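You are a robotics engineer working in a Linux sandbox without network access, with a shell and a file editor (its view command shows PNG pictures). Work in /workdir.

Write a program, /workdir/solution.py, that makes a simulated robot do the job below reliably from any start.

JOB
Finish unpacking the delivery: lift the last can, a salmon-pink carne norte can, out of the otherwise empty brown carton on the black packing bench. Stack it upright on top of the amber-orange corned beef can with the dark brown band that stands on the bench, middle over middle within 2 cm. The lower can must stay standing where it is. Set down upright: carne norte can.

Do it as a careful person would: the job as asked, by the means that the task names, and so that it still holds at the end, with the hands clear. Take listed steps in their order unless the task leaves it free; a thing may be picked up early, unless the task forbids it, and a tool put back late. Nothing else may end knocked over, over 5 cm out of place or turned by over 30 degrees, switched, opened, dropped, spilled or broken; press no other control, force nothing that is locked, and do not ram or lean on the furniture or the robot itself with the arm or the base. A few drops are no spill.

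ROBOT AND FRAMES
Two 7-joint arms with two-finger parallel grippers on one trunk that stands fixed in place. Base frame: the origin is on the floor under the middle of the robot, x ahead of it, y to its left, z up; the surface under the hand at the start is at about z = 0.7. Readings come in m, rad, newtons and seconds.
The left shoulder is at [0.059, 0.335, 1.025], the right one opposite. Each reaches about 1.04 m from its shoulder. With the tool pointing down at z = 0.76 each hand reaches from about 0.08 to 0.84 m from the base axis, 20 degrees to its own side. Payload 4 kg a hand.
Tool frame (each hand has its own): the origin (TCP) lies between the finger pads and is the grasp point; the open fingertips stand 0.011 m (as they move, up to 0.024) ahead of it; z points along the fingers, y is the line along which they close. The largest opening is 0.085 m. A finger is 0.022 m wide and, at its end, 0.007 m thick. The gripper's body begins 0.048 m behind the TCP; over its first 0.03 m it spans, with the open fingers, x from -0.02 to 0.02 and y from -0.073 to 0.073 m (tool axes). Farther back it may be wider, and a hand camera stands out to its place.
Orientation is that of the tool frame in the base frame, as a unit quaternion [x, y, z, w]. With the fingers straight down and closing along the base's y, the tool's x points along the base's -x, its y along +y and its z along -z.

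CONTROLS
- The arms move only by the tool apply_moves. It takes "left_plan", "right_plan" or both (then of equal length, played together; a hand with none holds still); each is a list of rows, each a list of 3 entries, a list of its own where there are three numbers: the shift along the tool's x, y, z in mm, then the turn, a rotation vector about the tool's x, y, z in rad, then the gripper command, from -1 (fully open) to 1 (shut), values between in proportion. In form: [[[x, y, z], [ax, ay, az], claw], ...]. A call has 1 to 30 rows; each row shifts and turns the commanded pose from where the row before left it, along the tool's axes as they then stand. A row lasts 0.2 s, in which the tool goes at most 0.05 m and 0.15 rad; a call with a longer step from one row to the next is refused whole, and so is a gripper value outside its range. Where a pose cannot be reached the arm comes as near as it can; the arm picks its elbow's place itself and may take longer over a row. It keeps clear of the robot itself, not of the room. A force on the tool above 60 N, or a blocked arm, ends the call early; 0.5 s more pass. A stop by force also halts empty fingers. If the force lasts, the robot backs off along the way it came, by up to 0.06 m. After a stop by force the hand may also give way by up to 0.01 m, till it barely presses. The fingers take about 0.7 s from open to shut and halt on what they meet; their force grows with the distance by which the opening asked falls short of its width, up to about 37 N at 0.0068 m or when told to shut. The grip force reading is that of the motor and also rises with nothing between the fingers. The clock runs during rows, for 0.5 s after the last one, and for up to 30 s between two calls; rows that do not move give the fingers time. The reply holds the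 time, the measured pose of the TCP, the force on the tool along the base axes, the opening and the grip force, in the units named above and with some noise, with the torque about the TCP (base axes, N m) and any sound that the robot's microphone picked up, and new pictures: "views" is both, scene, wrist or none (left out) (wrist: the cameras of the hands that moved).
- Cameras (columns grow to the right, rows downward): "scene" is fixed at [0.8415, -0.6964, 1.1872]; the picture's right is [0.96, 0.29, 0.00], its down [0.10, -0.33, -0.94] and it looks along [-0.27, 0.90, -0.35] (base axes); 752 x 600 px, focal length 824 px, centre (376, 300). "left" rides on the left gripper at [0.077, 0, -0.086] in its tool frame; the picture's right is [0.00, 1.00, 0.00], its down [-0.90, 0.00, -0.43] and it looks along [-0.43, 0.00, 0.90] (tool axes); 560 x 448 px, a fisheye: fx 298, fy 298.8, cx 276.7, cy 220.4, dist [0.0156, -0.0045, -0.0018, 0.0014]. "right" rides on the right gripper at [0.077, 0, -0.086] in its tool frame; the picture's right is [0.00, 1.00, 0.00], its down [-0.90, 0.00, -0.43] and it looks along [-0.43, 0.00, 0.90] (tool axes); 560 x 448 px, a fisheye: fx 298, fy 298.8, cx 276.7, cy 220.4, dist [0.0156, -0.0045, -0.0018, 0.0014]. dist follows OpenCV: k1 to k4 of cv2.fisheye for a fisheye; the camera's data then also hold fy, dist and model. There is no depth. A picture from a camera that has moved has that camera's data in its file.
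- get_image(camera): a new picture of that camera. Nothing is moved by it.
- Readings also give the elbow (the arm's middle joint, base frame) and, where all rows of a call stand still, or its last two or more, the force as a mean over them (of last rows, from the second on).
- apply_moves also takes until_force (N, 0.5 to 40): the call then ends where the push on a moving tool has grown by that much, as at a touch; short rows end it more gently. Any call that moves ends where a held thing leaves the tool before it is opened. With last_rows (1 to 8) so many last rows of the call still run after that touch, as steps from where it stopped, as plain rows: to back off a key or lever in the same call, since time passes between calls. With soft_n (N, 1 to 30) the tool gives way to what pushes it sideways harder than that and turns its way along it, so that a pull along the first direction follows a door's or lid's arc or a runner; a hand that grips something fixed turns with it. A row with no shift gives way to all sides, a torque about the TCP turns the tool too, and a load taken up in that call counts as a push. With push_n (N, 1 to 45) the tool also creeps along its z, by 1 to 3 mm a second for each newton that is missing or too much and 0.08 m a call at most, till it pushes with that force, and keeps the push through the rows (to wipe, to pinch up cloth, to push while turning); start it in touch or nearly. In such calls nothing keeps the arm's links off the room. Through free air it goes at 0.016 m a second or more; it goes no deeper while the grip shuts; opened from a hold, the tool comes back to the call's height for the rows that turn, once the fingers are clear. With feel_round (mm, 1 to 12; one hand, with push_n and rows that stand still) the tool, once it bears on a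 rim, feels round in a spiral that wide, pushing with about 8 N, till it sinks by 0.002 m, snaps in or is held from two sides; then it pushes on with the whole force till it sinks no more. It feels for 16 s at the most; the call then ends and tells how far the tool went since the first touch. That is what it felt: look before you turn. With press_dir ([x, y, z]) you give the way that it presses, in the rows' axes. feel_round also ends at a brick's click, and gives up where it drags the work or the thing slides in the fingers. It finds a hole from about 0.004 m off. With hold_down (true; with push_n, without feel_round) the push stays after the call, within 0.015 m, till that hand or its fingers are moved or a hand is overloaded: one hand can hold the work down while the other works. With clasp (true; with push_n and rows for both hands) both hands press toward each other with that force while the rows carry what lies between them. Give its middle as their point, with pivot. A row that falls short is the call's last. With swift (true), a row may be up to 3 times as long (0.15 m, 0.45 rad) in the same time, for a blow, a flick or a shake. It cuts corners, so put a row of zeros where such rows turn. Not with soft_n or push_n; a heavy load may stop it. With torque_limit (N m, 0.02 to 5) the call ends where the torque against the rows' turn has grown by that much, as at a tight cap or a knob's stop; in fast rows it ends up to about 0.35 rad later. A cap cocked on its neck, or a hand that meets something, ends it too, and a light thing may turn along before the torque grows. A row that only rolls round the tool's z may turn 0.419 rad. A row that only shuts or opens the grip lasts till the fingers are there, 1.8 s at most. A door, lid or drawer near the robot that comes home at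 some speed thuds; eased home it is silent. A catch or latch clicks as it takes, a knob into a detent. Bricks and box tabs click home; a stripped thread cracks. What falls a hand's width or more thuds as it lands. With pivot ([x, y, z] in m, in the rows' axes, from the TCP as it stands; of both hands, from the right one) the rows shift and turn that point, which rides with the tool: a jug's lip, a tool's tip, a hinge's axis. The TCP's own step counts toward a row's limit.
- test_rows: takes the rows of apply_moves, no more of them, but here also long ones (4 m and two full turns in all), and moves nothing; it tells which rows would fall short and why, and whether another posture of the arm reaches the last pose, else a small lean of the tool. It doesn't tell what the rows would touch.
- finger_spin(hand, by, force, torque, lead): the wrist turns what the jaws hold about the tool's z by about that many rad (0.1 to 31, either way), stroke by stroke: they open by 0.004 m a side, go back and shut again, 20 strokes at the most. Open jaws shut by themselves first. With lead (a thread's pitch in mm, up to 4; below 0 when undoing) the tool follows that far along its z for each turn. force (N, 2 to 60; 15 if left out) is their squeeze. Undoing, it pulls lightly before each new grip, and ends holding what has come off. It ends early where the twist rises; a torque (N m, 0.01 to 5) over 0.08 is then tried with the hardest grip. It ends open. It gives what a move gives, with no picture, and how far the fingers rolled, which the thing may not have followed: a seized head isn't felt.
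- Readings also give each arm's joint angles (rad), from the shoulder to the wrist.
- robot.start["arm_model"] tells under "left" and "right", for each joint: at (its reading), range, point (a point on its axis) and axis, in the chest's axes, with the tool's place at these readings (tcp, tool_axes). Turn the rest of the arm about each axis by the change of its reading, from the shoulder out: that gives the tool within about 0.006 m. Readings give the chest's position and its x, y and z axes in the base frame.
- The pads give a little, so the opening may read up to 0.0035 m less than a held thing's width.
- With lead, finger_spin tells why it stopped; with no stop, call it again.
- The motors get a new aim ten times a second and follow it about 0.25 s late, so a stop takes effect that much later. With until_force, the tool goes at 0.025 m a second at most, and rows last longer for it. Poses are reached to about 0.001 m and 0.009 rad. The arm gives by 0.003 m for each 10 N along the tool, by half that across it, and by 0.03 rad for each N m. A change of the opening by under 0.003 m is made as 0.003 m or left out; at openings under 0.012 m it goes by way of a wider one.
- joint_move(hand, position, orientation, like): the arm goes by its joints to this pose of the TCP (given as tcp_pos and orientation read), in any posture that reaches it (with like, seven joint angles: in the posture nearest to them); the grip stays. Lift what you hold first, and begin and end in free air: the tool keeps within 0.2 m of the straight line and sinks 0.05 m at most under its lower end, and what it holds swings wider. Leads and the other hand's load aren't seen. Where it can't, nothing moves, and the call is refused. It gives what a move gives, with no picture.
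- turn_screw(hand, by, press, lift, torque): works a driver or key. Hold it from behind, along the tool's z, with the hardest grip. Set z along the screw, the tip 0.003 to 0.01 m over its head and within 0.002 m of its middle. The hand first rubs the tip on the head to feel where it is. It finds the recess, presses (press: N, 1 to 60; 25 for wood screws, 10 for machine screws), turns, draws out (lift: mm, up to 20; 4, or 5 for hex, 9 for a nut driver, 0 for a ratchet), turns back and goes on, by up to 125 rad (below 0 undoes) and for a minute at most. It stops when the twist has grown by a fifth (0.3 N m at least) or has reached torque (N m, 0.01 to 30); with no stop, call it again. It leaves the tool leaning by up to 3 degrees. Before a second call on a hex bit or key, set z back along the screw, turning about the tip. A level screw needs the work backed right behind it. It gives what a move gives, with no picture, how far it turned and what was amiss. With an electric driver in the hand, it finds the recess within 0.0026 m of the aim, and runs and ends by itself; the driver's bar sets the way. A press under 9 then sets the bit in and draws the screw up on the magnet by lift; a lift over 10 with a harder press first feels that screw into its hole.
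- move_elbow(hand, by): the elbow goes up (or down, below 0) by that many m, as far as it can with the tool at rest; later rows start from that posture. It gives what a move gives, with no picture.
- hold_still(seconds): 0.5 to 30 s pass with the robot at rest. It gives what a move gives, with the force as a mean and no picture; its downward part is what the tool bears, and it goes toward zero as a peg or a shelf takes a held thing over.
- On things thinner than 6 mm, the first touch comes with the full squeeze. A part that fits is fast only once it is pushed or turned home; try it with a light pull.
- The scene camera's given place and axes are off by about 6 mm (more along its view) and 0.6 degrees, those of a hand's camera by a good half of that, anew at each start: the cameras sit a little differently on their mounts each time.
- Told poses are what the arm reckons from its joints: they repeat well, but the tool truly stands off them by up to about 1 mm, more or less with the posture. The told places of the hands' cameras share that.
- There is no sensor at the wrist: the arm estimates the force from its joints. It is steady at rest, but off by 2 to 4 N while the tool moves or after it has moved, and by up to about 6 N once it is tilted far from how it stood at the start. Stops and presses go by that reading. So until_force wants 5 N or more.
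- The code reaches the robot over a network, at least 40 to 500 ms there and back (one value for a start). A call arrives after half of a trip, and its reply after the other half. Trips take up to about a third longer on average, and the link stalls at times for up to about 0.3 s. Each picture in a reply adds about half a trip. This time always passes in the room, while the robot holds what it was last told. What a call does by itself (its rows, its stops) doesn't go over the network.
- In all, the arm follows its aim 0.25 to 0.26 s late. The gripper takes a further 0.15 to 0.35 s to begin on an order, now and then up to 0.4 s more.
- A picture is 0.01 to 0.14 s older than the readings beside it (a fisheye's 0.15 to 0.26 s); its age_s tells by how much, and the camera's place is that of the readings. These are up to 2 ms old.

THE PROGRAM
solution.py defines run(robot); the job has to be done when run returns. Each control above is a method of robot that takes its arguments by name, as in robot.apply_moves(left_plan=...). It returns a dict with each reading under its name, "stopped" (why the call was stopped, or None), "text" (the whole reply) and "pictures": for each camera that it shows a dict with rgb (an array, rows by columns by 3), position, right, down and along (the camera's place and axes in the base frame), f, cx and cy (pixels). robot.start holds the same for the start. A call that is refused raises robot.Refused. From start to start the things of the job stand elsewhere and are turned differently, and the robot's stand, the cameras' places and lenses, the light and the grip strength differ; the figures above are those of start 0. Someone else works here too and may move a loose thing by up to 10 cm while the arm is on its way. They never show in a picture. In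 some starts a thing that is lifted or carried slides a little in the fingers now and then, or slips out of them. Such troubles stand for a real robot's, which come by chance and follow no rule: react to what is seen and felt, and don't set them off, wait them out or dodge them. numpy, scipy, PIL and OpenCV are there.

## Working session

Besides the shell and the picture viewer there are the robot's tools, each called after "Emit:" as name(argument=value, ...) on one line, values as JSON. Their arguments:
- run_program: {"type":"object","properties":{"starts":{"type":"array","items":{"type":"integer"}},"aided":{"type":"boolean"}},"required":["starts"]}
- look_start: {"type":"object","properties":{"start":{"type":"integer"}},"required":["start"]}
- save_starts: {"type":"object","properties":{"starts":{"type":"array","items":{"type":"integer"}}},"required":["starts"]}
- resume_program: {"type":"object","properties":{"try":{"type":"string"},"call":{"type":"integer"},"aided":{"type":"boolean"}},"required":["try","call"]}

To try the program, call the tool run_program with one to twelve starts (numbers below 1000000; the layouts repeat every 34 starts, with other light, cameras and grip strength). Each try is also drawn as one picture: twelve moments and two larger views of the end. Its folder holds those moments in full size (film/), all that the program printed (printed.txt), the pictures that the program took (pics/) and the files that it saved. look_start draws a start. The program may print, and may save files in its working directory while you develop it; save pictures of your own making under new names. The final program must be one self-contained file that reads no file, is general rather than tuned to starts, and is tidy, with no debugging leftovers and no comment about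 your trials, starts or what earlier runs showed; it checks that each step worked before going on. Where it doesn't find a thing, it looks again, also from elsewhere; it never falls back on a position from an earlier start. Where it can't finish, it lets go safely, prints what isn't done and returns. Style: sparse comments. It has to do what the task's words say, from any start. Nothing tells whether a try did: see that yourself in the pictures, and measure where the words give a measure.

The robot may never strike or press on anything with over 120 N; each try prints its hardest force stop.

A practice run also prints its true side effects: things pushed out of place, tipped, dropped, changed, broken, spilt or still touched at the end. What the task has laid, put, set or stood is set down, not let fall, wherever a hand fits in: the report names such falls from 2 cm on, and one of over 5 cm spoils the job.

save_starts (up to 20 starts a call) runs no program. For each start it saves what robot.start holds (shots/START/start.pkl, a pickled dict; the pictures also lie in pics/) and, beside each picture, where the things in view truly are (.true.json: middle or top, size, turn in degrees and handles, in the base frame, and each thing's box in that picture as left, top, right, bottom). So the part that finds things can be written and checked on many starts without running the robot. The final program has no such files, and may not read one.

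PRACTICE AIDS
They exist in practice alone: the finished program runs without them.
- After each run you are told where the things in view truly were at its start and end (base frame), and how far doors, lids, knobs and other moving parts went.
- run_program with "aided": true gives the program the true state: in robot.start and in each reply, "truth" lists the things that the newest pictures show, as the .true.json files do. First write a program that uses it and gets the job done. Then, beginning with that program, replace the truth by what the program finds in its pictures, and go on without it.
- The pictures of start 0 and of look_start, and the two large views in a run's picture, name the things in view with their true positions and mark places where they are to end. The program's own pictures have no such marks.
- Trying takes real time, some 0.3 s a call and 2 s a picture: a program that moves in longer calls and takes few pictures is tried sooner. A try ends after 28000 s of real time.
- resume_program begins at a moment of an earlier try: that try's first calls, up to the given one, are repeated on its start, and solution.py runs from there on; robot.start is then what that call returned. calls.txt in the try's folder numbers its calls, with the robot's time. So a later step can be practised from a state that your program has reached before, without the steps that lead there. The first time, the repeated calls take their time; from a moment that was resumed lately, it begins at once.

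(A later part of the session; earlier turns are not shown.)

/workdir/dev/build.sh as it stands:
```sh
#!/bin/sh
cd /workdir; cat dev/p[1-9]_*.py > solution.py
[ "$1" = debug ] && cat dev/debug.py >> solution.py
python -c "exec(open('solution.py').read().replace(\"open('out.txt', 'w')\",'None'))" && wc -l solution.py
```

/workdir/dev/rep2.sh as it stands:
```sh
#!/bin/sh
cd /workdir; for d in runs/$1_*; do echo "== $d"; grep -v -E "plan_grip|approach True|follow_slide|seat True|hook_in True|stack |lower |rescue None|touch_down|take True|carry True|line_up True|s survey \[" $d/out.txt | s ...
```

Emit:
run_program(starts=[3,5,12,18,1,26,31,39], aided=true)

```text
start 3: the program ran to its end; ended at 96 s after 39 calls; force stops 0; side effects: none; picture: runs/019_start3/film.png
truly, at the start (base frame, m): carne norte can middle [0.883, -0.042, 0.748], turned -90.0 degrees; corned beef can middle [0.617, 0.046, 0.744], turned 111.0 degrees; corn chip bag middle [0.698, 0.345, 0.887], turned 101.0 degrees; corn chip bag middle [0.696, 0.355, 0.846], turned 90.0 degrees; snack carton right flap middle [0.762, 0.206, 0.843], turned to 184.0 degrees (shut 0.0, open 130.0); cheese puff bag middle [0.681, 0.438, 0.877], turned -97.0 degrees; cracker bag middle [0.713, 0.37, 0.813], turned -76.0 degrees; snack carton front flap middle [0.616, 0.443, 0.792], turned to 250.0 degrees (shut 0.0, open 130.0); tomato sardine can middle [0.56, -0.18, 0.744], turned -90.0 degrees; choco bite bag middle [0.714, 0.303, 0.751], turned -82.0 degrees; can carton left flap middle [0.838, 0.148, 0.904], turned to 118.0 degrees (shut 0.0, open 130.0); choco bite bag middle [0.703, 0.484, 0.839], turned 169.0 degrees; mackerel can middle [0.515, 0.49, 0.744], turned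 -71.0 degrees; cheese puff bag middle [0.815, 0.346, 0.846], turned 85.0 degrees; choco bite bag middle [0.843, 0.305, 0.876], turned -107.0 degrees; can carton front flap middle [0.744, -0.05, 0.833], turned to 252.0 degrees (shut 0.0, open 130.0)
truly, at the end (base frame, m): carne norte can middle [0.616, 0.046, 0.828], turned -102.0 degrees; corned beef can middle [0.617, 0.046, 0.744], turned 111.0 degrees; corn chip bag middle [0.698, 0.345, 0.887], turned 101.0 degrees; can carton front flap middle [0.744, -0.05, 0.833], turned to 252.0 degrees (shut 0.0, open 130.0); can carton left flap middle [0.838, 0.148, 0.904], turned to 118.0 degrees (shut 0.0, open 130.0); corn chip bag middle [0.696, 0.355, 0.846], turned 90.0 degrees; snack carton right flap middle [0.762, 0.206, 0.843], turned to 184.0 degrees (shut 0.0, open 130.0); cheese puff bag middle [0.681, 0.438, 0.877], turned -97.0 degrees; cracker bag middle [0.713, 0.37, 0.813], turned -76.0 degrees; snack carton front flap middle [0.616, 0.443, 0.792], turned to 250.0 degrees (shut 0.0, open 130.0); choco bite bag middle [0.714, 0.303, 0.751], turned -82.0 degrees; can carton back flap middle [0.944, -0.021, 0.916], turned to 106.0 degrees (shut 0.0, open 130.0); choco bite bag middle [0.843, 0.305, 0.876], turned -107.0 degrees; cheese puff bag middle [0.815, 0.346, 0.846], turned 85.0 degrees; can carton middle [0.84, -0.055, 0.786], turned -90.0 degrees; choco bite bag middle [0.703, 0.484, 0.839], turned 169.0 degrees
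truly, parts that move: snack carton right flap turns from 0 (shut) to 130 (open) degrees: 184 at the start, 184 to 184 on the way, 184 at the end; snack carton front flap turns from 0 (shut) to 130 (open) degrees: 250 at the start, 250 to 250 on the way, 250 at the end; can carton left flap turns from 0 (shut) to 130 (open) degrees: 118 at the start, 118 to 118 on the way, 118 at the end; can carton front flap turns from 0 (shut) to 130 (open) degrees: 252 at the start, 252 to 252 on the way, 252 at the end; can carton right flap turns from 0 (shut) to 130 (open) degrees: 232 at the start, 232 to 232 on the way, 232 at the end; can carton back flap turns from 0 (shut) to 130 (open) degrees: 106 at the start, 106 to 106 on the way, 106 at the end
Done: the carne norte can stands on the corned beef can.

start 5: the program ran to its end; ended at 86 s after 40 calls; force stops 0; side effects: none; picture: runs/019_start5/film.png
truly, at the start (base frame, m): carne norte can middle [0.883, 0.008, 0.748], turned -90.0 degrees; corned beef can middle [0.499, -0.057, 0.744], turned -69.0 degrees; corn chip bag middle [0.698, 0.395, 0.887], turned 101.0 degrees; tomato sardine can middle [0.56, -0.13, 0.744], turned -90.0 degrees; snack carton right flap middle [0.762, 0.256, 0.843], turned to 184.0 degrees (shut 0.0, open 130.0); corn chip bag middle [0.696, 0.405, 0.846], turned 90.0 degrees; cheese puff bag middle [0.681, 0.488, 0.877], turned -97.0 degrees; cracker bag middle [0.713, 0.42, 0.813], turned -76.0 degrees; choco bite bag middle [0.714, 0.353, 0.751], turned -82.0 degrees; can carton left flap middle [0.838, 0.198, 0.904], turned to 118.0 degrees (shut 0.0, open 130.0); snack carton front flap middle [0.616, 0.493, 0.792], turned to 250.0 degrees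 (shut 0.0, open 130.0); can carton front flap middle [0.744, 0.0, 0.833], turned to 252.0 degrees (shut 0.0, open 130.0); choco bite bag middle [0.843, 0.355, 0.876], turned -107.0 degrees; cheese puff bag middle [0.815, 0.396, 0.846], turned 85.0 degrees; choco bite bag middle [0.703, 0.534, 0.839], turned 169.0 degrees; mackerel can middle [0.515, 0.54, 0.744], turned -71.0 degrees
truly, at the end (base frame, m): carne norte can middle [0.498, -0.056, 0.828], turned -82.0 degrees; corned beef can middle [0.499, -0.057, 0.744], turned -69.0 degrees; tomato sardine can middle [0.56, -0.13, 0.744], turned -90.0 degrees; can carton front flap middle [0.744, 0.0, 0.833], turned to 252.0 degrees (shut 0.0, open 130.0); can carton right flap middle [0.867, -0.183, 0.838], turned to 232.0 degrees (shut 0.0, open 130.0); can carton left flap middle [0.838, 0.198, 0.904], turned to 118.0 degrees (shut 0.0, open 130.0); can carton middle [0.84, -0.005, 0.786], turned -90.0 degrees; snack carton right flap middle [0.762, 0.256, 0.843], turned to 184.0 degrees (shut 0.0, open 130.0)
truly, parts that move: snack carton right flap turns from 0 (shut) to 130 (open) degrees: 184 at the start, 184 to 184 on the way, 184 at the end; can carton left flap turns from 0 (shut) to 130 (open) degrees: 118 at the start, 118 to 118 on the way, 118 at the end; snack carton front flap turns from 0 (shut) to 130 (open) degrees: 250 at the start, 250 to 250 on the way, 250 at the end; can carton front flap turns from 0 (shut) to 130 (open) degrees: 252 at the start, 252 to 252 on the way, 252 at the end; can carton right flap turns from 0 (shut) to 130 (open) degrees: 232 at the start, 232 to 232 on the way, 232 at the end; can carton back flap turns from 0 (shut) to 130 (open) degrees: 106 at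 the start, 106 to 106 on the way, 106 at the end
Done: the carne norte can stands on the corned beef can.

start 12: the program ran to its end; ended at 90 s after 41 calls; force stops 0; side effects: none; picture: runs/019_start12/film.png
truly, at the start (base frame, m): carne norte can middle [0.883, -0.042, 0.748], turned -90.0 degrees; corned beef can middle [0.554, -0.036, 0.744], turned 37.0 degrees; snack carton right flap middle [0.762, 0.206, 0.843], turned to 184.0 degrees (shut 0.0, open 130.0); corn chip bag middle [0.698, 0.345, 0.887], turned 101.0 degrees; corn chip bag middle [0.696, 0.355, 0.846], turned 90.0 degrees; can carton left flap middle [0.838, 0.149, 0.904], turned to 118.0 degrees (shut 0.0, open 130.0); can carton front flap middle [0.744, -0.049, 0.833], turned to 252.0 degrees (shut 0.0, open 130.0); cracker bag middle [0.713, 0.371, 0.813], turned -76.0 degrees; cheese puff bag middle [0.681, 0.438, 0.877], turned -97.0 degrees; tomato sardine can middle [0.56, -0.18, 0.744], turned -90.0 degrees; snack carton front flap middle [0.616, 0.443, 0.792], turned to 250.0 degrees (shut 0.0, open 130.0); choco bite bag middle [0.843, 0.306, 0.876], turned -107.0 degrees; cheese puff bag middle [0.815, 0.346, 0.846], turned 85.0 degrees; corn chip bag middle [0.823, 0.317, 0.779], turned -94.0 degrees; choco bite bag middle [0.824, 0.418, 0.912], turned 128.0 degrees; choco bite bag middle [0.702, 0.485, 0.839], turned 169.0 degrees
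truly, at the end (base frame, m): carne norte can middle [0.553, -0.036, 0.828], turned -102.0 degrees; corned beef can middle [0.554, -0.036, 0.744], turned 37.0 degrees; can carton front flap middle [0.744, -0.049, 0.833], turned to 252.0 degrees (shut 0.0, open 130.0); tomato sardine can middle [0.56, -0.18, 0.744], turned -90.0 degrees; corn chip bag middle [0.698, 0.345, 0.887], turned 101.0 degrees; snack carton right flap middle [0.762, 0.206, 0.843], turned to 184.0 degrees (shut 0.0, open 130.0); corn chip bag middle [0.696, 0.355, 0.846], turned 90.0 degrees; can carton left flap middle [0.838, 0.149, 0.904], turned to 118.0 degrees (shut 0.0, open 130.0); cheese puff bag middle [0.681, 0.438, 0.877], turned -97.0 degrees; cracker bag middle [0.713, 0.371, 0.813], turned -76.0 degrees; choco bite bag middle [0.714, 0.303, 0.751], turned -82.0 degrees; can carton middle [0.84, -0.055, 0.786], turned -90.0 degrees; snack carton front flap middle [0.616, 0.443, 0.792], turned to 250.0 degrees (shut 0.0, open 130.0); can carton back flap middle [0.944, -0.021, 0.916], turned to 106.0 degrees (shut 0.0, open 130.0); can carton right flap middle [0.867, -0.232, 0.838], turned to 232.0 degrees (shut 0.0, open 130.0); choco bite bag middle [0.843, 0.306, 0.876], turned -107.0 degrees
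truly, parts that move: snack carton right flap turns from 0 (shut) to 130 (open) degrees: 184 at the start, 184 to 184 on the way, 184 at the end; can carton left flap turns from 0 (shut) to 130 (open) degrees: 118 at the start, 118 to 118 on the way, 118 at the end; can carton front flap turns from 0 (shut) to 130 (open) degrees: 252 at the start, 252 to 252 on the way, 252 at the end; snack carton front flap turns from 0 (shut) to 130 (open) degrees: 250 at the start, 250 to 250 on the way, 250 at the end; can carton right flap turns from 0 (shut) to 130 (open) degrees: 232 at the start, 232 to 232 on the way, 232 at the end; can carton back flap turns from 0 (shut) to 130 (open) degrees: 106 at the start, 106 to 106 on the way, 106 at the end
Done: the carne norte can stands on the corned beef can.

start 18: the program ran to its end; ended at 86 s after 42 calls; force stops 0; side effects: none; picture: runs/019_start18/film.png
truly, at the start (base frame, m): carne norte can middle [0.883, 0.008, 0.748], turned -90.0 degrees; corned beef can middle [0.478, 0.076, 0.744], turned -173.0 degrees; corn chip bag middle [0.698, 0.395, 0.887], turned 101.0 degrees; tomato sardine can middle [0.56, -0.13, 0.744], turned -90.0 degrees; corn chip bag middle [0.696, 0.405, 0.846], turned 90.0 degrees; snack carton right flap middle [0.762, 0.256, 0.843], turned to 184.0 degrees (shut 0.0, open 130.0); cheese puff bag middle [0.681, 0.488, 0.877], turned -97.0 degrees; cracker bag middle [0.713, 0.421, 0.813], turned -76.0 degrees; choco bite bag middle [0.714, 0.353, 0.751], turned -82.0 degrees; can carton front flap middle [0.744, 0.001, 0.833], turned to 252.0 degrees (shut 0.0, open 130.0); snack carton front flap middle [0.616, 0.493, 0.792], turned to 250.0 degrees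 (shut 0.0, open 130.0); can carton left flap middle [0.838, 0.199, 0.904], turned to 118.0 degrees (shut 0.0, open 130.0); choco bite bag middle [0.843, 0.356, 0.876], turned -107.0 degrees; cheese puff bag middle [0.815, 0.396, 0.846], turned 85.0 degrees; mackerel can middle [0.515, 0.54, 0.744], turned -71.0 degrees; can carton right flap middle [0.867, -0.182, 0.838], turned to 232.0 degrees (shut 0.0, open 130.0)
truly, at the end (base frame, m): carne norte can middle [0.477, 0.076, 0.828], turned -79.0 degrees; corned beef can middle [0.477, 0.076, 0.744], turned -172.0 degrees; tomato sardine can middle [0.56, -0.13, 0.744], turned -90.0 degrees; can carton front flap middle [0.744, 0.001, 0.833], turned to 252.0 degrees (shut 0.0, open 130.0); snack carton right flap middle [0.762, 0.256, 0.843], turned to 184.0 degrees (shut 0.0, open 130.0); can carton left flap middle [0.838, 0.199, 0.904], turned to 118.0 degrees (shut 0.0, open 130.0); corn chip bag middle [0.698, 0.395, 0.887], turned 101.0 degrees; corn chip bag middle [0.696, 0.405, 0.846], turned 90.0 degrees; can carton right flap middle [0.867, -0.182, 0.838], turned to 232.0 degrees (shut 0.0, open 130.0)
truly, parts that move: snack carton right flap turns from 0 (shut) to 130 (open) degrees: 184 at the start, 184 to 184 on the way, 184 at the end; can carton front flap turns from 0 (shut) to 130 (open) degrees: 252 at the start, 252 to 252 on the way, 252 at the end; snack carton front flap turns from 0 (shut) to 130 (open) degrees: 250 at the start, 250 to 250 on the way, 250 at the end; can carton left flap turns from 0 (shut) to 130 (open) degrees: 118 at the start, 118 to 118 on the way, 118 at the end; can carton right flap turns from 0 (shut) to 130 (open) degrees: 232 at the start, 232 to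 232 on the way, 232 at the end; can carton back flap turns from 0 (shut) to 130 (open) degrees: 106 at the start, 106 to 106 on the way, 106 at the end
Done: the carne norte can stands on the corned beef can.

start 1: the program ran to its end; ended at 107 s after 48 calls; force stops 0; side effects: none; picture: runs/019_start1/film.png
truly, at the start (base frame, m): carne norte can middle [0.933, 0.008, 0.748], turned -90.0 degrees; corned beef can middle [0.618, 0.152, 0.744], turned 54.0 degrees; corn chip bag middle [0.748, 0.395, 0.887], turned 101.0 degrees; corn chip bag middle [0.746, 0.405, 0.846], turned 90.0 degrees; cheese puff bag middle [0.731, 0.488, 0.877], turned -97.0 degrees; snack carton front flap middle [0.666, 0.493, 0.792], turned to 250.0 degrees (shut 0.0, open 130.0); tomato sardine can middle [0.61, -0.13, 0.744], turned -90.0 degrees; cracker bag middle [0.763, 0.42, 0.813], turned -76.0 degrees; snack carton right flap middle [0.812, 0.256, 0.843], turned to 184.0 degrees (shut 0.0, open 130.0); wafer bag middle [0.734, 0.594, 0.896], turned -101.0 degrees; choco bite bag middle [0.753, 0.534, 0.839], turned 169.0 degrees; mackerel can middle [0.565, 0.54, 0.744], turned -71.0 degrees; choco bite bag middle [0.764, 0.352, 0.751], turned -82.0 degrees; can carton left flap middle [0.888, 0.198, 0.904], turned to 118.0 degrees (shut 0.0, open 130.0); choco bite bag middle [0.874, 0.467, 0.912], turned 128.0 degrees; cheese puff bag middle [0.865, 0.396, 0.846], turned 85.0 degrees
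truly, at the end (base frame, m): carne norte can middle [0.614, 0.152, 0.828], turned -50.0 degrees; corned beef can middle [0.615, 0.152, 0.744], turned 54.0 degrees; snack carton right flap middle [0.812, 0.256, 0.843], turned to 184.0 degrees (shut 0.0, open 130.0); can carton front flap middle [0.794, 0.0, 0.833], turned to 252.0 degrees (shut 0.0, open 130.0); tomato sardine can middle [0.61, -0.13, 0.744], turned -90.0 degrees; can carton left flap middle [0.888, 0.198, 0.904], turned to 118.0 degrees (shut 0.0, open 130.0); corn chip bag middle [0.748, 0.395, 0.887], turned 101.0 degrees; corn chip bag middle [0.746, 0.405, 0.846], turned 90.0 degrees; choco bite bag middle [0.764, 0.352, 0.751], turned -82.0 degrees; cracker bag middle [0.763, 0.42, 0.813], turned -76.0 degrees; choco bite bag middle [0.893, 0.355, 0.876], turned -107.0 degrees; cheese puff bag middle [0.731, 0.488, 0.877], turned -97.0 degrees; cheese puff bag middle [0.865, 0.396, 0.846], turned 85.0 degrees; can carton right flap middle [0.917, -0.183, 0.838], turned to 232.0 degrees (shut 0.0, open 130.0); cracker bag middle [0.773, 0.396, 0.736], turned -106.0 degrees; can carton middle [0.89, -0.005, 0.786], turned -90.0 degrees
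truly, parts that move: snack carton front flap turns from 0 (shut) to 130 (open) degrees: 250 at the start, 250 to 250 on the way, 250 at the end; snack carton right flap turns from 0 (shut) to 130 (open) degrees: 184 at the start, 184 to 184 on the way, 184 at the end; can carton left flap turns from 0 (shut) to 130 (open) degrees: 118 at the start, 118 to 118 on the way, 118 at the end; can carton front flap turns from 0 (shut) to 130 (open) degrees: 252 at the start, 252 to 252 on the way, 252 at the end; can carton right flap turns from 0 (shut) to 130 (open) degrees: 232 at the start, 232 to 232 on the way, 232 at the end; can carton back flap turns from 0 (shut) to 130 (open) degrees: 106 at the start, 106 to 106 on the way, 106 at the end
Done: the carne norte can stands on the corned beef can.

start 26: the program ran to its end; ended at 84 s after 39 calls; force stops 0; side effects: none; picture: runs/019_start26/film.png
truly, at the start (base frame, m): carne norte can middle [0.883, -0.092, 0.748], turned -90.0 degrees; corned beef can middle [0.637, 0.072, 0.744], turned -13.0 degrees; tomato sardine can middle [0.56, -0.23, 0.744], turned -90.0 degrees; can carton front flap middle [0.744, -0.1, 0.833], turned to 252.0 degrees (shut 0.0, open 130.0); corn chip bag middle [0.698, 0.295, 0.887], turned 101.0 degrees; corn chip bag middle [0.696, 0.305, 0.846], turned 90.0 degrees; cheese puff bag middle [0.681, 0.388, 0.877], turned -97.0 degrees; snack carton right flap middle [0.762, 0.156, 0.843], turned to 184.0 degrees (shut 0.0, open 130.0); snack carton front flap middle [0.616, 0.393, 0.792], turned to 250.0 degrees (shut 0.0, open 130.0); cracker bag middle [0.713, 0.32, 0.813], turned -76.0 degrees; can carton right flap middle [0.867, -0.283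, 0.838], turned to 232.0 degrees (shut 0.0, open 130.0); mackerel can middle [0.515, 0.44, 0.744], turned -71.0 degrees; choco bite bag middle [0.714, 0.253, 0.751], turned -82.0 degrees
truly, at the end (base frame, m): carne norte can middle [0.635, 0.071, 0.828], turned -79.0 degrees; corned beef can middle [0.636, 0.071, 0.744], turned -14.0 degrees; corn chip bag middle [0.698, 0.295, 0.887], turned 101.0 degrees; snack carton right flap middle [0.762, 0.156, 0.843], turned to 184.0 degrees (shut 0.0, open 130.0); can carton left flap middle [0.838, 0.098, 0.904], turned to 118.0 degrees (shut 0.0, open 130.0); corn chip bag middle [0.696, 0.305, 0.846], turned 90.0 degrees; cheese puff bag middle [0.681, 0.388, 0.877], turned -97.0 degrees; can carton front flap middle [0.744, -0.1, 0.833], turned to 252.0 degrees (shut 0.0, open 130.0); snack carton front flap middle [0.616, 0.393, 0.792], turned to 250.0 degrees (shut 0.0, open 130.0); cracker bag middle [0.713, 0.32, 0.813], turned -76.0 degrees; choco bite bag middle [0.843, 0.255, 0.876], turned -107.0 degrees; choco bite bag middle [0.703, 0.434, 0.839], turned 169.0 degrees; wafer bag middle [0.684, 0.494, 0.896], turned -101.0 degrees; choco bite bag middle [0.714, 0.253, 0.751], turned -82.0 degrees; cheese puff bag middle [0.815, 0.296, 0.846], turned 85.0 degrees; choco bite bag middle [0.824, 0.367, 0.912], turned 128.0 degrees
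truly, parts that move: can carton front flap turns from 0 (shut) to 130 (open) degrees: 252 at the start, 252 to 252 on the way, 252 at the end; snack carton right flap turns from 0 (shut) to 130 (open) degrees: 184 at the start, 184 to 184 on the way, 184 at the end; snack carton front flap turns from 0 (shut) to 130 (open) degrees: 250 at the start, 250 to 250 on the way, 250 at the end; can carton right flap turns from 0 (shut) to 130 (open) degrees: 232 at the start, 232 to 232 on the way, 232 at the end; can carton left flap turns from 0 (shut) to 130 (open) degrees: 118 at the start, 118 to 118 on the way, 118 at the end; can carton back flap turns from 0 (shut) to 130 (open) degrees: 106 at the start, 106 to 106 on the way, 106 at the end
Done: the carne norte can stands on the corned beef can.

start 31: the program ran to its end; ended at 92 s after 41 calls; force stops 0; side effects: none; picture: runs/019_start31/film.png
truly, at the start (base frame, m): carne norte can middle [0.883, -0.042, 0.748], turned -90.0 degrees; corned beef can middle [0.636, 0.114, 0.744], turned -84.0 degrees; tomato sardine can middle [0.56, -0.18, 0.744], turned -90.0 degrees; corn chip bag middle [0.698, 0.345, 0.887], turned 101.0 degrees; can carton front flap middle [0.744, -0.05, 0.833], turned to 252.0 degrees (shut 0.0, open 130.0); corn chip bag middle [0.696, 0.355, 0.846], turned 90.0 degrees; cheese puff bag middle [0.681, 0.438, 0.877], turned -97.0 degrees; snack carton right flap middle [0.762, 0.206, 0.843], turned to 184.0 degrees (shut 0.0, open 130.0); cracker bag middle [0.713, 0.37, 0.813], turned -76.0 degrees; snack carton front flap middle [0.616, 0.443, 0.792], turned to 250.0 degrees (shut 0.0, open 130.0); choco bite bag middle [0.714, 0.303, 0.751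], turned -82.0 degrees; can carton left flap middle [0.838, 0.148, 0.904], turned to 118.0 degrees (shut 0.0, open 130.0); mackerel can middle [0.515, 0.49, 0.744], turned -71.0 degrees; cheese puff bag middle [0.815, 0.346, 0.846], turned 85.0 degrees; can carton right flap middle [0.867, -0.233, 0.838], turned to 232.0 degrees (shut 0.0, open 130.0); choco bite bag middle [0.843, 0.305, 0.876], turned -107.0 degrees
truly, at the end (base frame, m): carne norte can middle [0.635, 0.113, 0.828], turned -85.0 degrees; corned beef can middle [0.636, 0.113, 0.744], turned -84.0 degrees; corn chip bag middle [0.698, 0.345, 0.887], turned 101.0 degrees; can carton left flap middle [0.838, 0.148, 0.904], turned to 118.0 degrees (shut 0.0, open 130.0); snack carton right flap middle [0.762, 0.206, 0.843], turned to 184.0 degrees (shut 0.0, open 130.0); corn chip bag middle [0.696, 0.355, 0.846], turned 90.0 degrees; can carton front flap middle [0.744, -0.05, 0.833], turned to 252.0 degrees (shut 0.0, open 130.0); cheese puff bag middle [0.681, 0.438, 0.877], turned -97.0 degrees; cracker bag middle [0.713, 0.37, 0.813], turned -76.0 degrees; snack carton front flap middle [0.616, 0.443, 0.792], turned to 250.0 degrees (shut 0.0, open 130.0); choco bite bag middle [0.843, 0.305, 0.876], turned -107.0 degrees; choco bite bag middle [0.714, 0.303, 0.751], turned -82.0 degrees; wafer bag middle [0.684, 0.544, 0.896], turned -101.0 degrees; cheese puff bag middle [0.815, 0.346, 0.846], turned 85.0 degrees; choco bite bag middle [0.824, 0.417, 0.912], turned 128.0 degrees; can carton back flap middle [0.944, -0.021, 0.916], turned to 106.0 degrees (shut 0.0, open 130.0)
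truly, parts that move: can carton front flap turns from 0 (shut) to 130 (open) degrees: 252 at the start, 252 to 252 on the way, 252 at the end; snack carton right flap turns from 0 (shut) to 130 (open) degrees: 184 at the start, 184 to 184 on the way, 184 at the end; snack carton front flap turns from 0 (shut) to 130 (open) degrees: 250 at the start, 250 to 250 on the way, 250 at the end; can carton left flap turns from 0 (shut) to 130 (open) degrees: 118 at the start, 118 to 118 on the way, 118 at the end; can carton right flap turns from 0 (shut) to 130 (open) degrees: 232 at the start, 232 to 232 on the way, 232 at the end; can carton back flap turns from 0 (shut) to 130 (open) degrees: 106 at the start, 106 to 106 on the way, 106 at the end
Done: the carne norte can stands on the corned beef can.

start 39: the program ran to its end; ended at 86 s after 41 calls; force stops 0; side effects: none; picture: runs/019_start39/film.png
truly, at the start (base frame, m): carne norte can middle [0.883, 0.008, 0.748], turned -90.0 degrees; corned beef can middle [0.499, -0.057, 0.744], turned -69.0 degrees; corn chip bag middle [0.698, 0.395, 0.887], turned 101.0 degrees; tomato sardine can middle [0.56, -0.13, 0.744], turned -90.0 degrees; corn chip bag middle [0.696, 0.405, 0.846], turned 90.0 degrees; snack carton right flap middle [0.762, 0.256, 0.843], turned to 184.0 degrees (shut 0.0, open 130.0); cheese puff bag middle [0.681, 0.488, 0.877], turned -97.0 degrees; cracker bag middle [0.713, 0.421, 0.813], turned -76.0 degrees; snack carton front flap middle [0.616, 0.493, 0.792], turned to 250.0 degrees (shut 0.0, open 130.0); choco bite bag middle [0.714, 0.353, 0.751], turned -82.0 degrees; can carton left flap middle [0.838, 0.199, 0.904], turned to 118.0 degrees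 (shut 0.0, open 130.0); can carton front flap middle [0.744, 0.001, 0.833], turned to 252.0 degrees (shut 0.0, open 130.0); choco bite bag middle [0.843, 0.356, 0.876], turned -107.0 degrees; cheese puff bag middle [0.815, 0.396, 0.846], turned 85.0 degrees; mackerel can middle [0.515, 0.54, 0.744], turned -71.0 degrees; can carton right flap middle [0.867, -0.182, 0.838], turned to 232.0 degrees (shut 0.0, open 130.0)
truly, at the end (base frame, m): carne norte can middle [0.497, -0.056, 0.828], turned -85.0 degrees; corned beef can middle [0.498, -0.056, 0.744], turned -68.0 degrees; tomato sardine can middle [0.56, -0.13, 0.744], turned -90.0 degrees; can carton front flap middle [0.744, 0.001, 0.833], turned to 252.0 degrees (shut 0.0, open 130.0); can carton right flap middle [0.867, -0.182, 0.838], turned to 232.0 degrees (shut 0.0, open 130.0); can carton left flap middle [0.838, 0.199, 0.904], turned to 118.0 degrees (shut 0.0, open 130.0); can carton middle [0.84, -0.005, 0.786], turned -90.0 degrees; snack carton right flap middle [0.762, 0.256, 0.843], turned to 184.0 degrees (shut 0.0, open 130.0)
truly, parts that move: snack carton right flap turns from 0 (shut) to 130 (open) degrees: 184 at the start, 184 to 184 on the way, 184 at the end; snack carton front flap turns from 0 (shut) to 130 (open) degrees: 250 at the start, 250 to 250 on the way, 250 at the end; can carton left flap turns from 0 (shut) to 130 (open) degrees: 118 at the start, 118 to 118 on the way, 118 at the end; can carton front flap turns from 0 (shut) to 130 (open) degrees: 252 at the start, 252 to 252 on the way, 252 at the end; can carton right flap turns from 0 (shut) to 130 (open) degrees: 232 at the start, 232 to 232 on the way, 232 at the end; can carton back flap turns from 0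 (shut) to 130 (open) degrees: 106 at the start, 106 to 106 on the way, 106 at the end
Done: the carne norte can stands on the corned beef can.
```

```bash
cd /workdir; sh dev/rep2.sh 019 150
```

```text
== runs/019_start1
 20 55s lift True [-56. 0. 57.2] | [776 18 972] t0
 34 83s hook_in False | [613 153 832] t3
 47 104s stacked_lid [-0.4 1. 84. ] | [614 152 828] t0
== runs/019_start12
 21 55s lift True [-28.9 0. 53.7] | [721 -49 967] t2
 40 87s stacked_lid [ 0.1 0.9 84. ] | [553 -36 828] t0
== runs/019_start18
 22 52s lift True [-31.6 0. 54.1] | [717 23 971] t0
 41 83s stacked_lid [-0.8 -0.2 84. ] | [477 76 828] t0
== runs/019_start26
 21 53s lift True [-30.3 0. 53.7] | [737 -94 972] t0
 38 82s stacked_lid [-0.7 0. 84. ] | [635 71 828] t0
== runs/019_start3
 21 60s lift True [-30.6 0. 55.6] | [721 -51 973] t0
 38 92s stacked_lid [ 0.7 0.7 84. ] | [616 46 828] t0
== runs/019_start31
 22 58s lift True [-29.3 0. 54.7] | [720 -53 972] t0
 40 89s stacked_lid [ 0.9 -0.5 84. ] | [635 113 828] t0
== runs/019_start39
 22 53s lift True [-33.9 0. 52.4] | [723 22 972] t0
 40 83s stacked_lid [-0.7 0.9 84. ] | [497 -56 828] t0
== runs/019_start5
 22 55s lift True [-32. 0. 53.9] | [718 18 972] t0
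 39 83s stacked_lid [-0.5 -0.7 84. ] | [498 -56 828] t0
```

```bash
cd /workdir && ls && sh dev/build.sh && wc -l solution.py && sed -n 1,420p solution.py
```

```text
dev
pics
runs
shots
solution.py
start0
1121 solution.py
1121 solution.py
"""Lift the carne norte can out of its carton and stack it on the corned beef can."""
import itertools
from collections import namedtuple
from contextlib import suppress

import cv2
import numpy as np
from scipy.ndimage import binary_opening, distance_transform_edt, gaussian_filter, map_coordinates, maximum_filter
from scipy.optimize import least_squares
from scipy.spatial.transform import Rotation

HANDS = ("left", "right")
SIDE = {"left": 1, "right": -1}
UP = np.array([0.0, 0.0, 1.0])
BENCH = 0.7
RADIUS, HEIGHT = 0.0263, 0.088
NEST = 0.004  # how far a can's foot sinks into the rim of the can below
WIDEST, OPENING = 0.085, 0.075
CAMERA, CAMERA_PITCH = np.array([0.077, 0.0, -0.086]), 0.445
WRIST, REACH = 0.3095, (0.33, 0.731)  # wrist behind the TCP, and its range from the shoulder
UPPER_ARM, FOREARM = 0.421, 0.3145
POSTURE = [0.1, 0.4, -0.2, 1.3, 0.15, 1.3, 0.5]  # elbow up, with room left at every joint
CARRY, CROSS = BENCH + 0.205, BENCH + 0.228  # height of the carried can's foot over the bench, and over the carton


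# ---------------------------------------------------------------- geometry

def unit(v):
    v = np.asarray(v, float)
    return v / np.linalg.norm(v, axis=-1, keepdims=True)


def turn(vector):
    return Rotation.from_rotvec(vector).as_matrix()


def level(angle):
    return np.stack([np.cos(angle), np.sin(angle), np.zeros_like(angle)], -1)


def heading(v):
    return np.arctan2(v[1], v[0])


def apart(a, b):
    return np.linalg.norm((np.asarray(a) - b)[..., :2], axis=-1)


def grid(*axes):
    return np.array(list(itertools.product(*axes)), float)


def tool_axes(yaw, tilt):
    """Fingers lean from straight down toward yaw and close level; the camera rides on top."""
    z = np.sin(tilt)[..., None] * level(yaw) - np.cos(tilt)[..., None] * UP
    y = level(yaw - np.pi / 2)
    return np.stack([np.cross(y, z), y, z], -1)


def yaw_of(axes):
    return heading(np.cross(UP, axes[:, 1]))


def hand_parts(opening):
    """Convex parts of the hand, each as spheres (x, y, z, radius) in the tool frame."""
    half, tip = opening / 2, 0.024 - 0.013 * (opening / WIDEST) ** 2
    parts = [
        grid([0], [0], np.arange(-0.125, -0.33, -0.008), [0.038]),
        grid([-0.02, 0.02], [-0.038, 0.038], [-0.05, -0.105], [0]),
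        grid([-0.056, -0.035], [-0.018, 0.018], [-0.128, -0.116, -0.104, -0.092], [0]),
        grid([0.072, 0.099], [-0.014, 0.014], [-0.12, -0.092], [0]),
        grid([0.045, 0.08], [-0.047, 0.047], [-0.17, -0.143], [0]),
    ]
    links = [(half, tip - 0.04), (half + 0.031, tip - 0.048), (0.069, -0.065), (0.07, -0.095), (0.012, -0.075)]
    for s in (-1, 1):
        parts.append(grid([-0.011, 0.011], [s * half, s * (half + 0.009)], [tip, tip - 0.02, tip - 0.04], [0]))
        parts.append(np.array([(x, s * y, z, 0) for x in (-0.018, 0.018) for y, z in links]))
    return parts


def between(poses, count):
    """Places and axes at even steps from each of these poses to the next."""
    steps = [(a + k * (b - a), start @ turn(k * Rotation.from_matrix(start.T @ end).as_rotvec()))
             for (a, start), (b, end) in zip(poses, poses[1:]) for k in np.linspace(0, 1, count)]
    return [np.array(column) for column in zip(*steps)]


def tool_pose(reading, hand):
    return np.array(reading[hand + "_tcp_pos"]), Rotation.from_quat(reading[hand + "_orientation"]).as_matrix()


# ---------------------------------------------------------------- pictures

class Camera:
    """What is learnt about one camera: its colour cast and how it truly sits on its mount."""

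    def __init__(self):
        self.gain = None
        self.shift, self.twist = np.zeros(3), np.zeros(3)


class View:
    def __init__(self, name, picture, reading, camera):
        self.name, self.lens, self.camera = name, picture, camera
        self.told_place = np.array(picture["position"], float)
        self.told_axes = np.column_stack([picture["right"], picture["down"], picture["along"]])
        rgb = picture["rgb"].astype(np.float32)
        self.free = self.unhidden(rgb.shape[:2], reading)
        if camera.gain is None:
            bench = grid(np.arange(0.35, 0.7, 0.01), np.arange(-0.2, 0.3, 0.01), [BENCH])
            seen = self.read(cv2.blur(rgb, (5, 5)), bench)[self.sees(bench)] + 1
            camera.gain = np.median(seen.mean(1, keepdims=True) / seen, 0) if len(seen) > 30 else np.ones(3)
        self.rgb = rgb * camera.gain.astype(np.float32)
        self.log = np.log(self.rgb + 12)
        self.grey = np.log(self.rgb.mean(2) + 12)

    @property
    def place(self):
        return self.told_place + self.told_axes @ self.camera.shift

    @property
    def axes(self):
        return self.told_axes @ turn(self.camera.twist)

    def project(self, points):
        lens = self.lens
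        x, y, z = np.moveaxis((points - self.place) @ self.axes, -1, 0)
        if lens.get("model") == "fisheye":
            r = np.hypot(x, y) + 1e-9
            angle = np.minimum(np.arctan2(r, z), 1.7)
            scale = angle * np.polyval([*lens["dist"][::-1], 1], angle ** 2) / r
        else:
            scale = 1 / np.maximum(z, 0.01)
        return np.stack([lens["cx"] + lens["f"] * x * scale, lens["cy"] + lens.get("fy", lens["f"]) * y * scale], -1)

    def read(self, image, points):
        pixels = self.project(points).reshape(-1, 2).astype(np.float32)
        block = np.pad(pixels, ((0, -len(pixels) % 1024), (0, 0))).reshape(-1, 1024, 2)
        values = cv2.remap(image, block, None, cv2.INTER_LINEAR).reshape(-1, *image.shape[2:])
        return values[:len(pixels)].reshape(points.shape[:-1] + image.shape[2:])

    def sees(self, points):
        before_fingers = np.linalg.norm(points - self.place, axis=-1) < 0.125
        return (self.read(self.free, points) > 0.9) | before_fingers

    def pixel(self, point):
        return np.linalg.norm(point - self.place) / self.lens["f"]

    def unhidden(self, shape, reading):
        free = np.zeros(shape, np.float32)
        free[3:-3, 3:-3] = 1
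        if self.lens.get("model") == "fisheye":
            v, u = np.indices(shape)
            free[np.hypot(u - self.lens["cx"], v - self.lens["cy"]) > 1.05 * self.lens["f"]] = 0
        for hand in HANDS:
            p, axes = tool_pose(reading, hand)
            parts = hand_parts(reading[hand + "_grip_width"])
            for part in parts[1:2] + parts[5:] if hand == self.name else parts:
                corners = part[:, None, :3] + part[:, None, 3:] * np.vstack([np.eye(3), -np.eye(3)])
                points = p + corners.reshape(-1, 3) @ axes.T
                points = points[(points - self.place) @ self.axes[:, 2] > 0]
                if len(points) > 2:
                    cv2.fillConvexPoly(free, cv2.convexHull(self.project(points).astype(np.int32)), 0)
        return free


def ring_peaks(view, centre, half, step, radii, floor):
    """Round bright outlines on the level plane through centre, best first, as (score, middle, radius)."""
    offsets = np.arange(-half, half, step)
    points = centre + np.stack([*np.meshgrid(offsets, offsets, indexing="ij"), np.zeros((len(offsets),) * 2)], -1)
    smooth = cv2.GaussianBlur(view.grey, (0, 0), max(0.6, 0.7 * step / view.pixel(centre)))
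    gx, gy = np.gradient(view.read(smooth, points), step / 0.001)
    free = cv2.erode(view.sees(points).astype(np.float32), np.ones((3, 3)))
    weight = free / (np.hypot(gx, gy) + 0.06)
    scores = []
    for radius in radii:
        n = int(radius / step) + 3
        x, y = np.mgrid[-n:n + 1, -n:n + 1]
        r = np.hypot(x, y) + 1e-9
        ring = np.exp(-((r - radius / step) / 0.9) ** 2)
        ring /= ring.sum()
        edge = cv2.filter2D(gx * weight, -1, -ring * x / r) + cv2.filter2D(gy * weight, -1, -ring * y / r)
        scores.append(edge / np.maximum(cv2.filter2D(free, -1, ring), 0.75))
    best, which = np.max(scores, 0), np.argmax(scores, 0)
    peaks = np.argwhere((best == maximum_filter(best, int(0.03 / step))) & (best > floor))
    found = [(best[i, j], points[i, j], radii[which[i, j]]) for i, j in peaks]
    return sorted(found, key=lambda f: -f[0])


def fit_rim(view, middle, radius):
    """Fit the lid's outer edge; gives its middle in space, ranged by its size, and the share of edge that fits."""
    spokes = level(np.arange(96) * np.pi / 48)
    pixel = view.pixel(middle)
    for window in (0.0015 + 1.5 * pixel, 0.0005 + 1.5 * pixel, 0.0003 + 1.2 * pixel):
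        rs = radius + np.linspace(-1, 1, 31) * window
        points = middle + spokes[:, None] * rs[:, None]
        reach = spokes[:, None] * 0.7 * pixel
        drop = view.read(view.grey, points - reach) - view.read(view.grey, points + reach)
        drop = cv2.GaussianBlur((drop + np.roll(drop, 1, 0) + np.roll(drop, -1, 0)) / 3, (7, 1), 0)
        at, strength = drop.argmax(1), drop.max(1)
        good = view.sees(points[:, 15]) & (strength > 0.04) & (at > 0) & (at < 30)
        if good.sum() < 30:
            return None, 0.0
        design = np.column_stack([spokes[good, :2], np.ones(good.sum())])
        weight = base = np.minimum(strength[good], 0.3)
        for _ in range(6):
            fit = np.linalg.lstsq(design * weight[:, None], rs[at[good]] * weight, rcond=None)[0]
            miss = (design @ fit - rs[at[good]]) / (0.0002 + 0.5 * pixel)
            weight = base / (1 + miss ** 2)
        middle, radius = middle + np.append(fit[:2], 0), fit[2]
    size = radius - 0.35 * pixel
    return view.place + (middle - view.place) * RADIUS / size, (np.abs(miss) < 1.2).sum() / len(spokes)


def lid_near(view, guess, within=0.015):
    """The middle of a level lid that lies about at guess, or None. Of its rings the outermost counts."""
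    if not view.sees(guess + 0.02 * level(np.arange(6.0))).any():
        return None
    spread = max(0.002, RADIUS * 0.02 / np.linalg.norm(guess - view.place))
    fits = []
    for radius in RADIUS + np.arange(-spread, spread + 0.001, 0.001):
        peaks = ring_peaks(view, guess, within + 0.04, 0.001, [radius], 0.25)
        near = [middle for _, middle, _ in peaks if apart(middle, guess) < within]
        fits += [fit_rim(view, middle, radius) for middle in near[:1]]
    enough = max([0.5] + [share - 0.2 for _, share in fits])
    return min((p for p, share in fits if share > enough), key=lambda p: np.linalg.norm(p - view.place), default=None)


def on_level(view, point, z):
    return view.place + (point - view.place) * (z - view.place[2]) / (point[2] - view.place[2])


def level_lid(view, guess, within):
    """As lid_near, for a lid that is known to lie at the height of guess."""
    lid = lid_near(view, guess, within)
    return None if lid is None else on_level(view, lid, guess[2])


def tints(log_rgb):
    """How much each colour looks like the carne norte can's salmon body, and like its navy band."""
    red, green, blue = np.moveaxis(log_rgb, -1, 0)
    redness = red - green - 1.2 * np.maximum(green - blue - 0.2, 0)
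    salmon = np.clip((redness - 0.12) / 0.2, 0, 1) * np.clip((0.95 - redness) / 0.2, 0, 1)
    navy = np.clip((blue - np.maximum(red, green)) / 0.25, 0, 1)
    return np.stack([salmon, navy], -1)


def read_label(view, top):
    """'beef', 'carne', 'upended carne' or 'other' for the can under this lid; None if its side is not in view."""
    toward = view.place - top
    side = top + RADIUS * level(heading(toward) + np.linspace(-0.9, 0.9, 20))
    side = side - np.arange(0.006, 0.083, 0.002)[:, None, None] * UP
    upper, body, waist, lower = slice(0, 9), slice(10, 37), slice(14, 25), slice(30, 39)
    if np.linalg.norm(toward[:2]) < 0.3 * toward[2] or view.sees(side[body]).mean() < 0.6:
        return None
    hue, saturation, value = np.moveaxis(cv2.cvtColor(view.read(view.rgb, side), cv2.COLOR_RGB2HSV), -1, 0)
    amber = (hue > 19) & (hue < 42) & (saturation > 0.42)
    salmon = tints(view.read(view.log, side))[..., 0]
    dark_band = np.percentile(value[upper], 20) < 0.7 * np.percentile(value[body], 75)
    if amber[body].mean() > max(0.3, salmon[body].mean()) and dark_band:
        return "beef"
    if salmon[waist].mean() < 0.35 or amber[body].mean() > salmon[waist].mean():
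        return "other"
    return "upended carne" if salmon[upper].mean() > salmon[lower].mean() + 0.25 else "carne"


class Can:
    """A can standing in one place, with every sighting of its lid there."""

    def __init__(self, top):
        self.top, self.stands_on, self.gone = top, BENCH, False
        self.sightings, self.votes = [], []

    def add(self, view, point):
        self.sightings.append((view, (point - view.place) @ view.axes))
        self.votes.append(read_label(view, on_level(view, point, self.top[2])))

    def share(self, kind):
        read = [vote for vote in self.votes if vote]
        return sum(vote.endswith(kind) for vote in read) / (len(read) + 0.5)


def adjust(cameras, cans):
    """Solve for the cameras' true mounts and the cans' places from all sightings."""
    names = list(cameras)
    rows = [(names.index(view.name), k, view.told_place, view.told_axes, seen, view.lens["f"])
            for k, can in enumerate(cans) for view, seen in can.sightings]
    if not rows:
        return
    which, lid, place, axes, seen, focal = (np.array(column) for column in zip(*rows))
    distance = np.linalg.norm(seen, axis=1)
    blur = distance / focal / RADIUS
    spread = np.array([[0.003, 0.003, 0.005, 0.005, 0.005, 0.005, 0.5]]) * [[1.8 if n == "scene" else 1] for n in names]
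    tops, heights = np.array([can.top for can in cans]), [can.stands_on + HEIGHT for can in cans]

    def unpack(x):
        return x[:spread.size].reshape(spread.shape) * spread, tops + x[spread.size:].reshape(-1, 3) / 1000

    def misses(x):
        mount, lids = unpack(x)
        local = np.einsum("ni,nij->nj", lids[lid] - place, axes) - mount[which, :3]
        local -= np.cross(mount[which, 3:6], local)
        far = np.linalg.norm(local, axis=1)
        aside = (local / far[:, None] - unit(seen)) * (distance / (0.0003 + 0.25 * distance / focal))[:, None]
        along = (far / distance - 1 - mount[which, 6] * blur) / (0.004 + 0.3 * blur)
        each = np.column_stack([aside, along])
        each /= (1 + (each ** 2).sum(1, keepdims=True) / 8) ** 0.4
        return np.concatenate([each.ravel(), x[:spread.size], (lids[:, 2] - heights) / 0.001])

    mount, lids = unpack(least_squares(misses, np.zeros(spread.size + tops.size), max_nfev=40).x)
    for name, m in zip(names, mount):
        cameras[name].shift, cameras[name].twist = m[:3], m[3:6]
    for can, top in zip(cans, lids):
        can.top = top


def standing_lids(view):
    """Lids within reach, at the height of a can that stands on the bench or in the carton."""
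    found = []
    peaks = ring_peaks(view, np.array([0.65, 0, BENCH + HEIGHT]), 0.7, 0.002, [0.025, 0.027, 0.029], 0.4)
    for _, middle, radius in [peak for peak in peaks if apart(peak[1], 0) < 1.04][:8]:
        point, share = fit_rim(view, middle, radius)
        if share > 0.6 and -0.05 < (point[2] - middle[2]) / (view.place[2] - middle[2]) < 0.12:
            found.append(point)
    return found


def lying_fit(tinted, middles, axes):
    """How well a lying carne norte can fits the views at each of these poses; an axis points from foot to lid."""
    def patch(lengths, angles, radius=RADIUS):
        length, angle = grid(lengths, angles).T
        return np.column_stack([length, radius * np.sin(angle), radius * np.cos(angle)])

    front, flanks = np.linspace(-1.2, 1.2, 5), [-np.pi / 2, np.pi / 2]
    beside = np.vstack([patch(np.linspace(-0.037, 0.037, 8), flanks, RADIUS + 0.004), patch([-0.047], front)])
    parts = [(patch(np.linspace(-0.037, 0.012, 6), front), [1, -0.5]),
             (patch(np.linspace(0.021, 0.037, 3), front), [-0.7, 0.5]), (beside, [-1, -0.5])]
    score = 0
    for view, image in tinted:
        across = unit(np.cross(axes, view.place - middles))
        frames = np.stack([axes, across, np.cross(across, axes)], 1)
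        score += sum(view.read(image, middles[:, None] + spots @ frames).mean(1) @ weight for spots, weight in parts)
    return score / len(tinted)


def lying_carne(views):
    """The likeliest pose of the carne norte can on its side, as (score, middle, axis)."""
    tinted = [(view, tints(view.log) * view.free[..., None]) for view in views]

    def search(middle, step, yaws):
        tried = grid(np.arange(-8, 9) * step, np.arange(-8, 9) * step, [0], yaws)
        scores = lying_fit(tinted, middle + tried[:, :3], level(tried[:, 3]))
        best = tried[scores.argmax()]
        return scores.max(), middle + best[:3], level(best[3])

    plane = grid(np.arange(60, 200) * 0.005, np.arange(-80, 80) * 0.005, [BENCH + RADIUS])
    salmon = sum(view.read(image, plane + 0.015 * UP)[:, 0] for view, image in tinted).reshape(140, 160)
    blobs = gaussian_filter(salmon, 3) - gaussian_filter(salmon, 8)
    peaks = np.argsort(-blobs * (blobs == maximum_filter(blobs, 9)), axis=None)[:4]
    rough = [search(spot, 0.005, np.radians(np.arange(0, 360, 15))) for spot in plane[peaks]]
    _, middle, axis = max(rough, key=lambda pose: pose[0])
    return search(middle, 0.001, heading(axis) + np.radians(np.arange(-14, 15, 2)))


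def foot_near(view, guess):
    """Where the salmon label's round lower end lies on the upright plane through guess that faces the view."""
    toward = level(heading(view.place - guess))
    across, step, centre = np.cross(UP, toward), 0.0004, np.array([140, 170])
    u, v = np.meshgrid((np.arange(281) - centre[0]) * step, (np.arange(281) - centre[1]) * step)
    label = guess + 0.005 * UP
    rgb = view.read(view.rgb, label + u[..., None] * across + v[..., None] * UP)
    rays = label + 0.0258 * level(np.linspace(0, 2 * np.pi, 90)) - view.place
    ring = view.place - label + rays * ((label - view.place) @ toward / (rays @ toward))[:, None]
    arc = np.column_stack([ring @ across, ring[:, 2]]) / step + centre
    hull = cv2.convexHull((16 * np.vstack([arc, arc + [0, 300]])).astype(np.int32))
    shape = cv2.fillConvexPoly(np.zeros(u.shape, np.float32), hull, 1, shift=4)
    kernel = (cv2.GaussianBlur(shape, (0, 0), 1.5) - cv2.GaussianBlur(shape, (0, 0), 5))[50:-75, 50:-50]
    match = cv2.matchTemplate(rgb[..., 0] - rgb[..., 1], kernel, cv2.TM_CCORR) / kernel.clip(0).sum()
    match = cv2.resize(match, None, fx=5, fy=5, interpolation=cv2.INTER_CUBIC)
    rise, shift = ((np.array(np.unravel_index(match.argmax(), match.shape)) - 2) / 5 - 50) * step
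    return guess + shift * across + rise * UP if match.max() > 8 and abs(shift) < 0.019 else None


class Carton:
    """The open carton. Its shape is given about its own middle, with heights over the bench."""

    RIM = np.array([[-0.094, 0.180, 0.174], [-0.066, -0.185, 0.174], [0.089, -0.123, 0.174], [0.090, 0.182, 0.174]])
    FLOOR = np.array([[-0.083, 0.175, 0.004], [-0.050, -0.168, 0.004], [0.090, -0.147, 0.004], [0.097, 0.179, 0.004]])
    FLAP_TIPS = {0: np.array([[-0.129, 0.165, 0.1], [-0.095, -0.163, 0.1]]),
                 2: np.array([[0.108, -0.115, 0.257], [0.120, 0.173, 0.257]]),
                 3: np.array([[0.080, 0.219, 0.24], [-0.090, 0.219, 0.24]])}

    def __init__(self, views):
        lines = [(c[i], c[(i + 1) % 4]) for c in (self.RIM, self.FLOOR) for i in range(4)]
        lines += self.FLAP_TIPS.values()
        del lines[4]
        marks = [(complex(*p[:2]), np.exp(-2j * (heading(b - a) + np.pi / 2)), a[2]) for a, b in lines
                 for p in np.linspace(a, b, int(apart(a, b) / 0.02))]
        spots, normals, heights = (np.array(column) for column in zip(*marks))
        corner, step, n = 0.05 - 0.8j, 0.002, (700, 800)
        plane = np.moveaxis(np.indices(n + (1,))[..., 0], 0, -1) * step + [corner.real, corner.imag, BENCH]
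        maps = {z: self.edges(views, plane + z * UP) for z in set(heights)}

        def search(blur, xs, ys, yaws):
            soft = {z: gaussian_filter(m, blur) for z, m in maps.items()}
            best = (-1,)
            for yaw in yaws:
                cells = (spots * np.exp(1j * yaw) - corner) / step
                score = sum((soft[z][np.ix_(xs + round(c.real), ys + round(c.imag))] * normal * np.exp(-2j * yaw)).real
                            for c, normal, z in zip(cells, normals, heights)) / len(spots)
                i, j = np.unravel_index(score.argmax(), score.shape)
                best = max(best, (score[i, j], xs[i], ys[j], yaw))
            return best

        _, x, y, yaw = search(2.5, np.arange(200, 560, 4), np.arange(-240, 240, 4), np.radians(np.arange(0, 360, 3)))
        near = np.arange(-6, 7)
        self.score, x, y, yaw = search(0.7, x + near, y + near, yaw + np.radians(near / 2))
        self.middle, self.axes = np.array([x * step, y * step, BENCH]), turn(yaw * UP)

    @staticmethod
```

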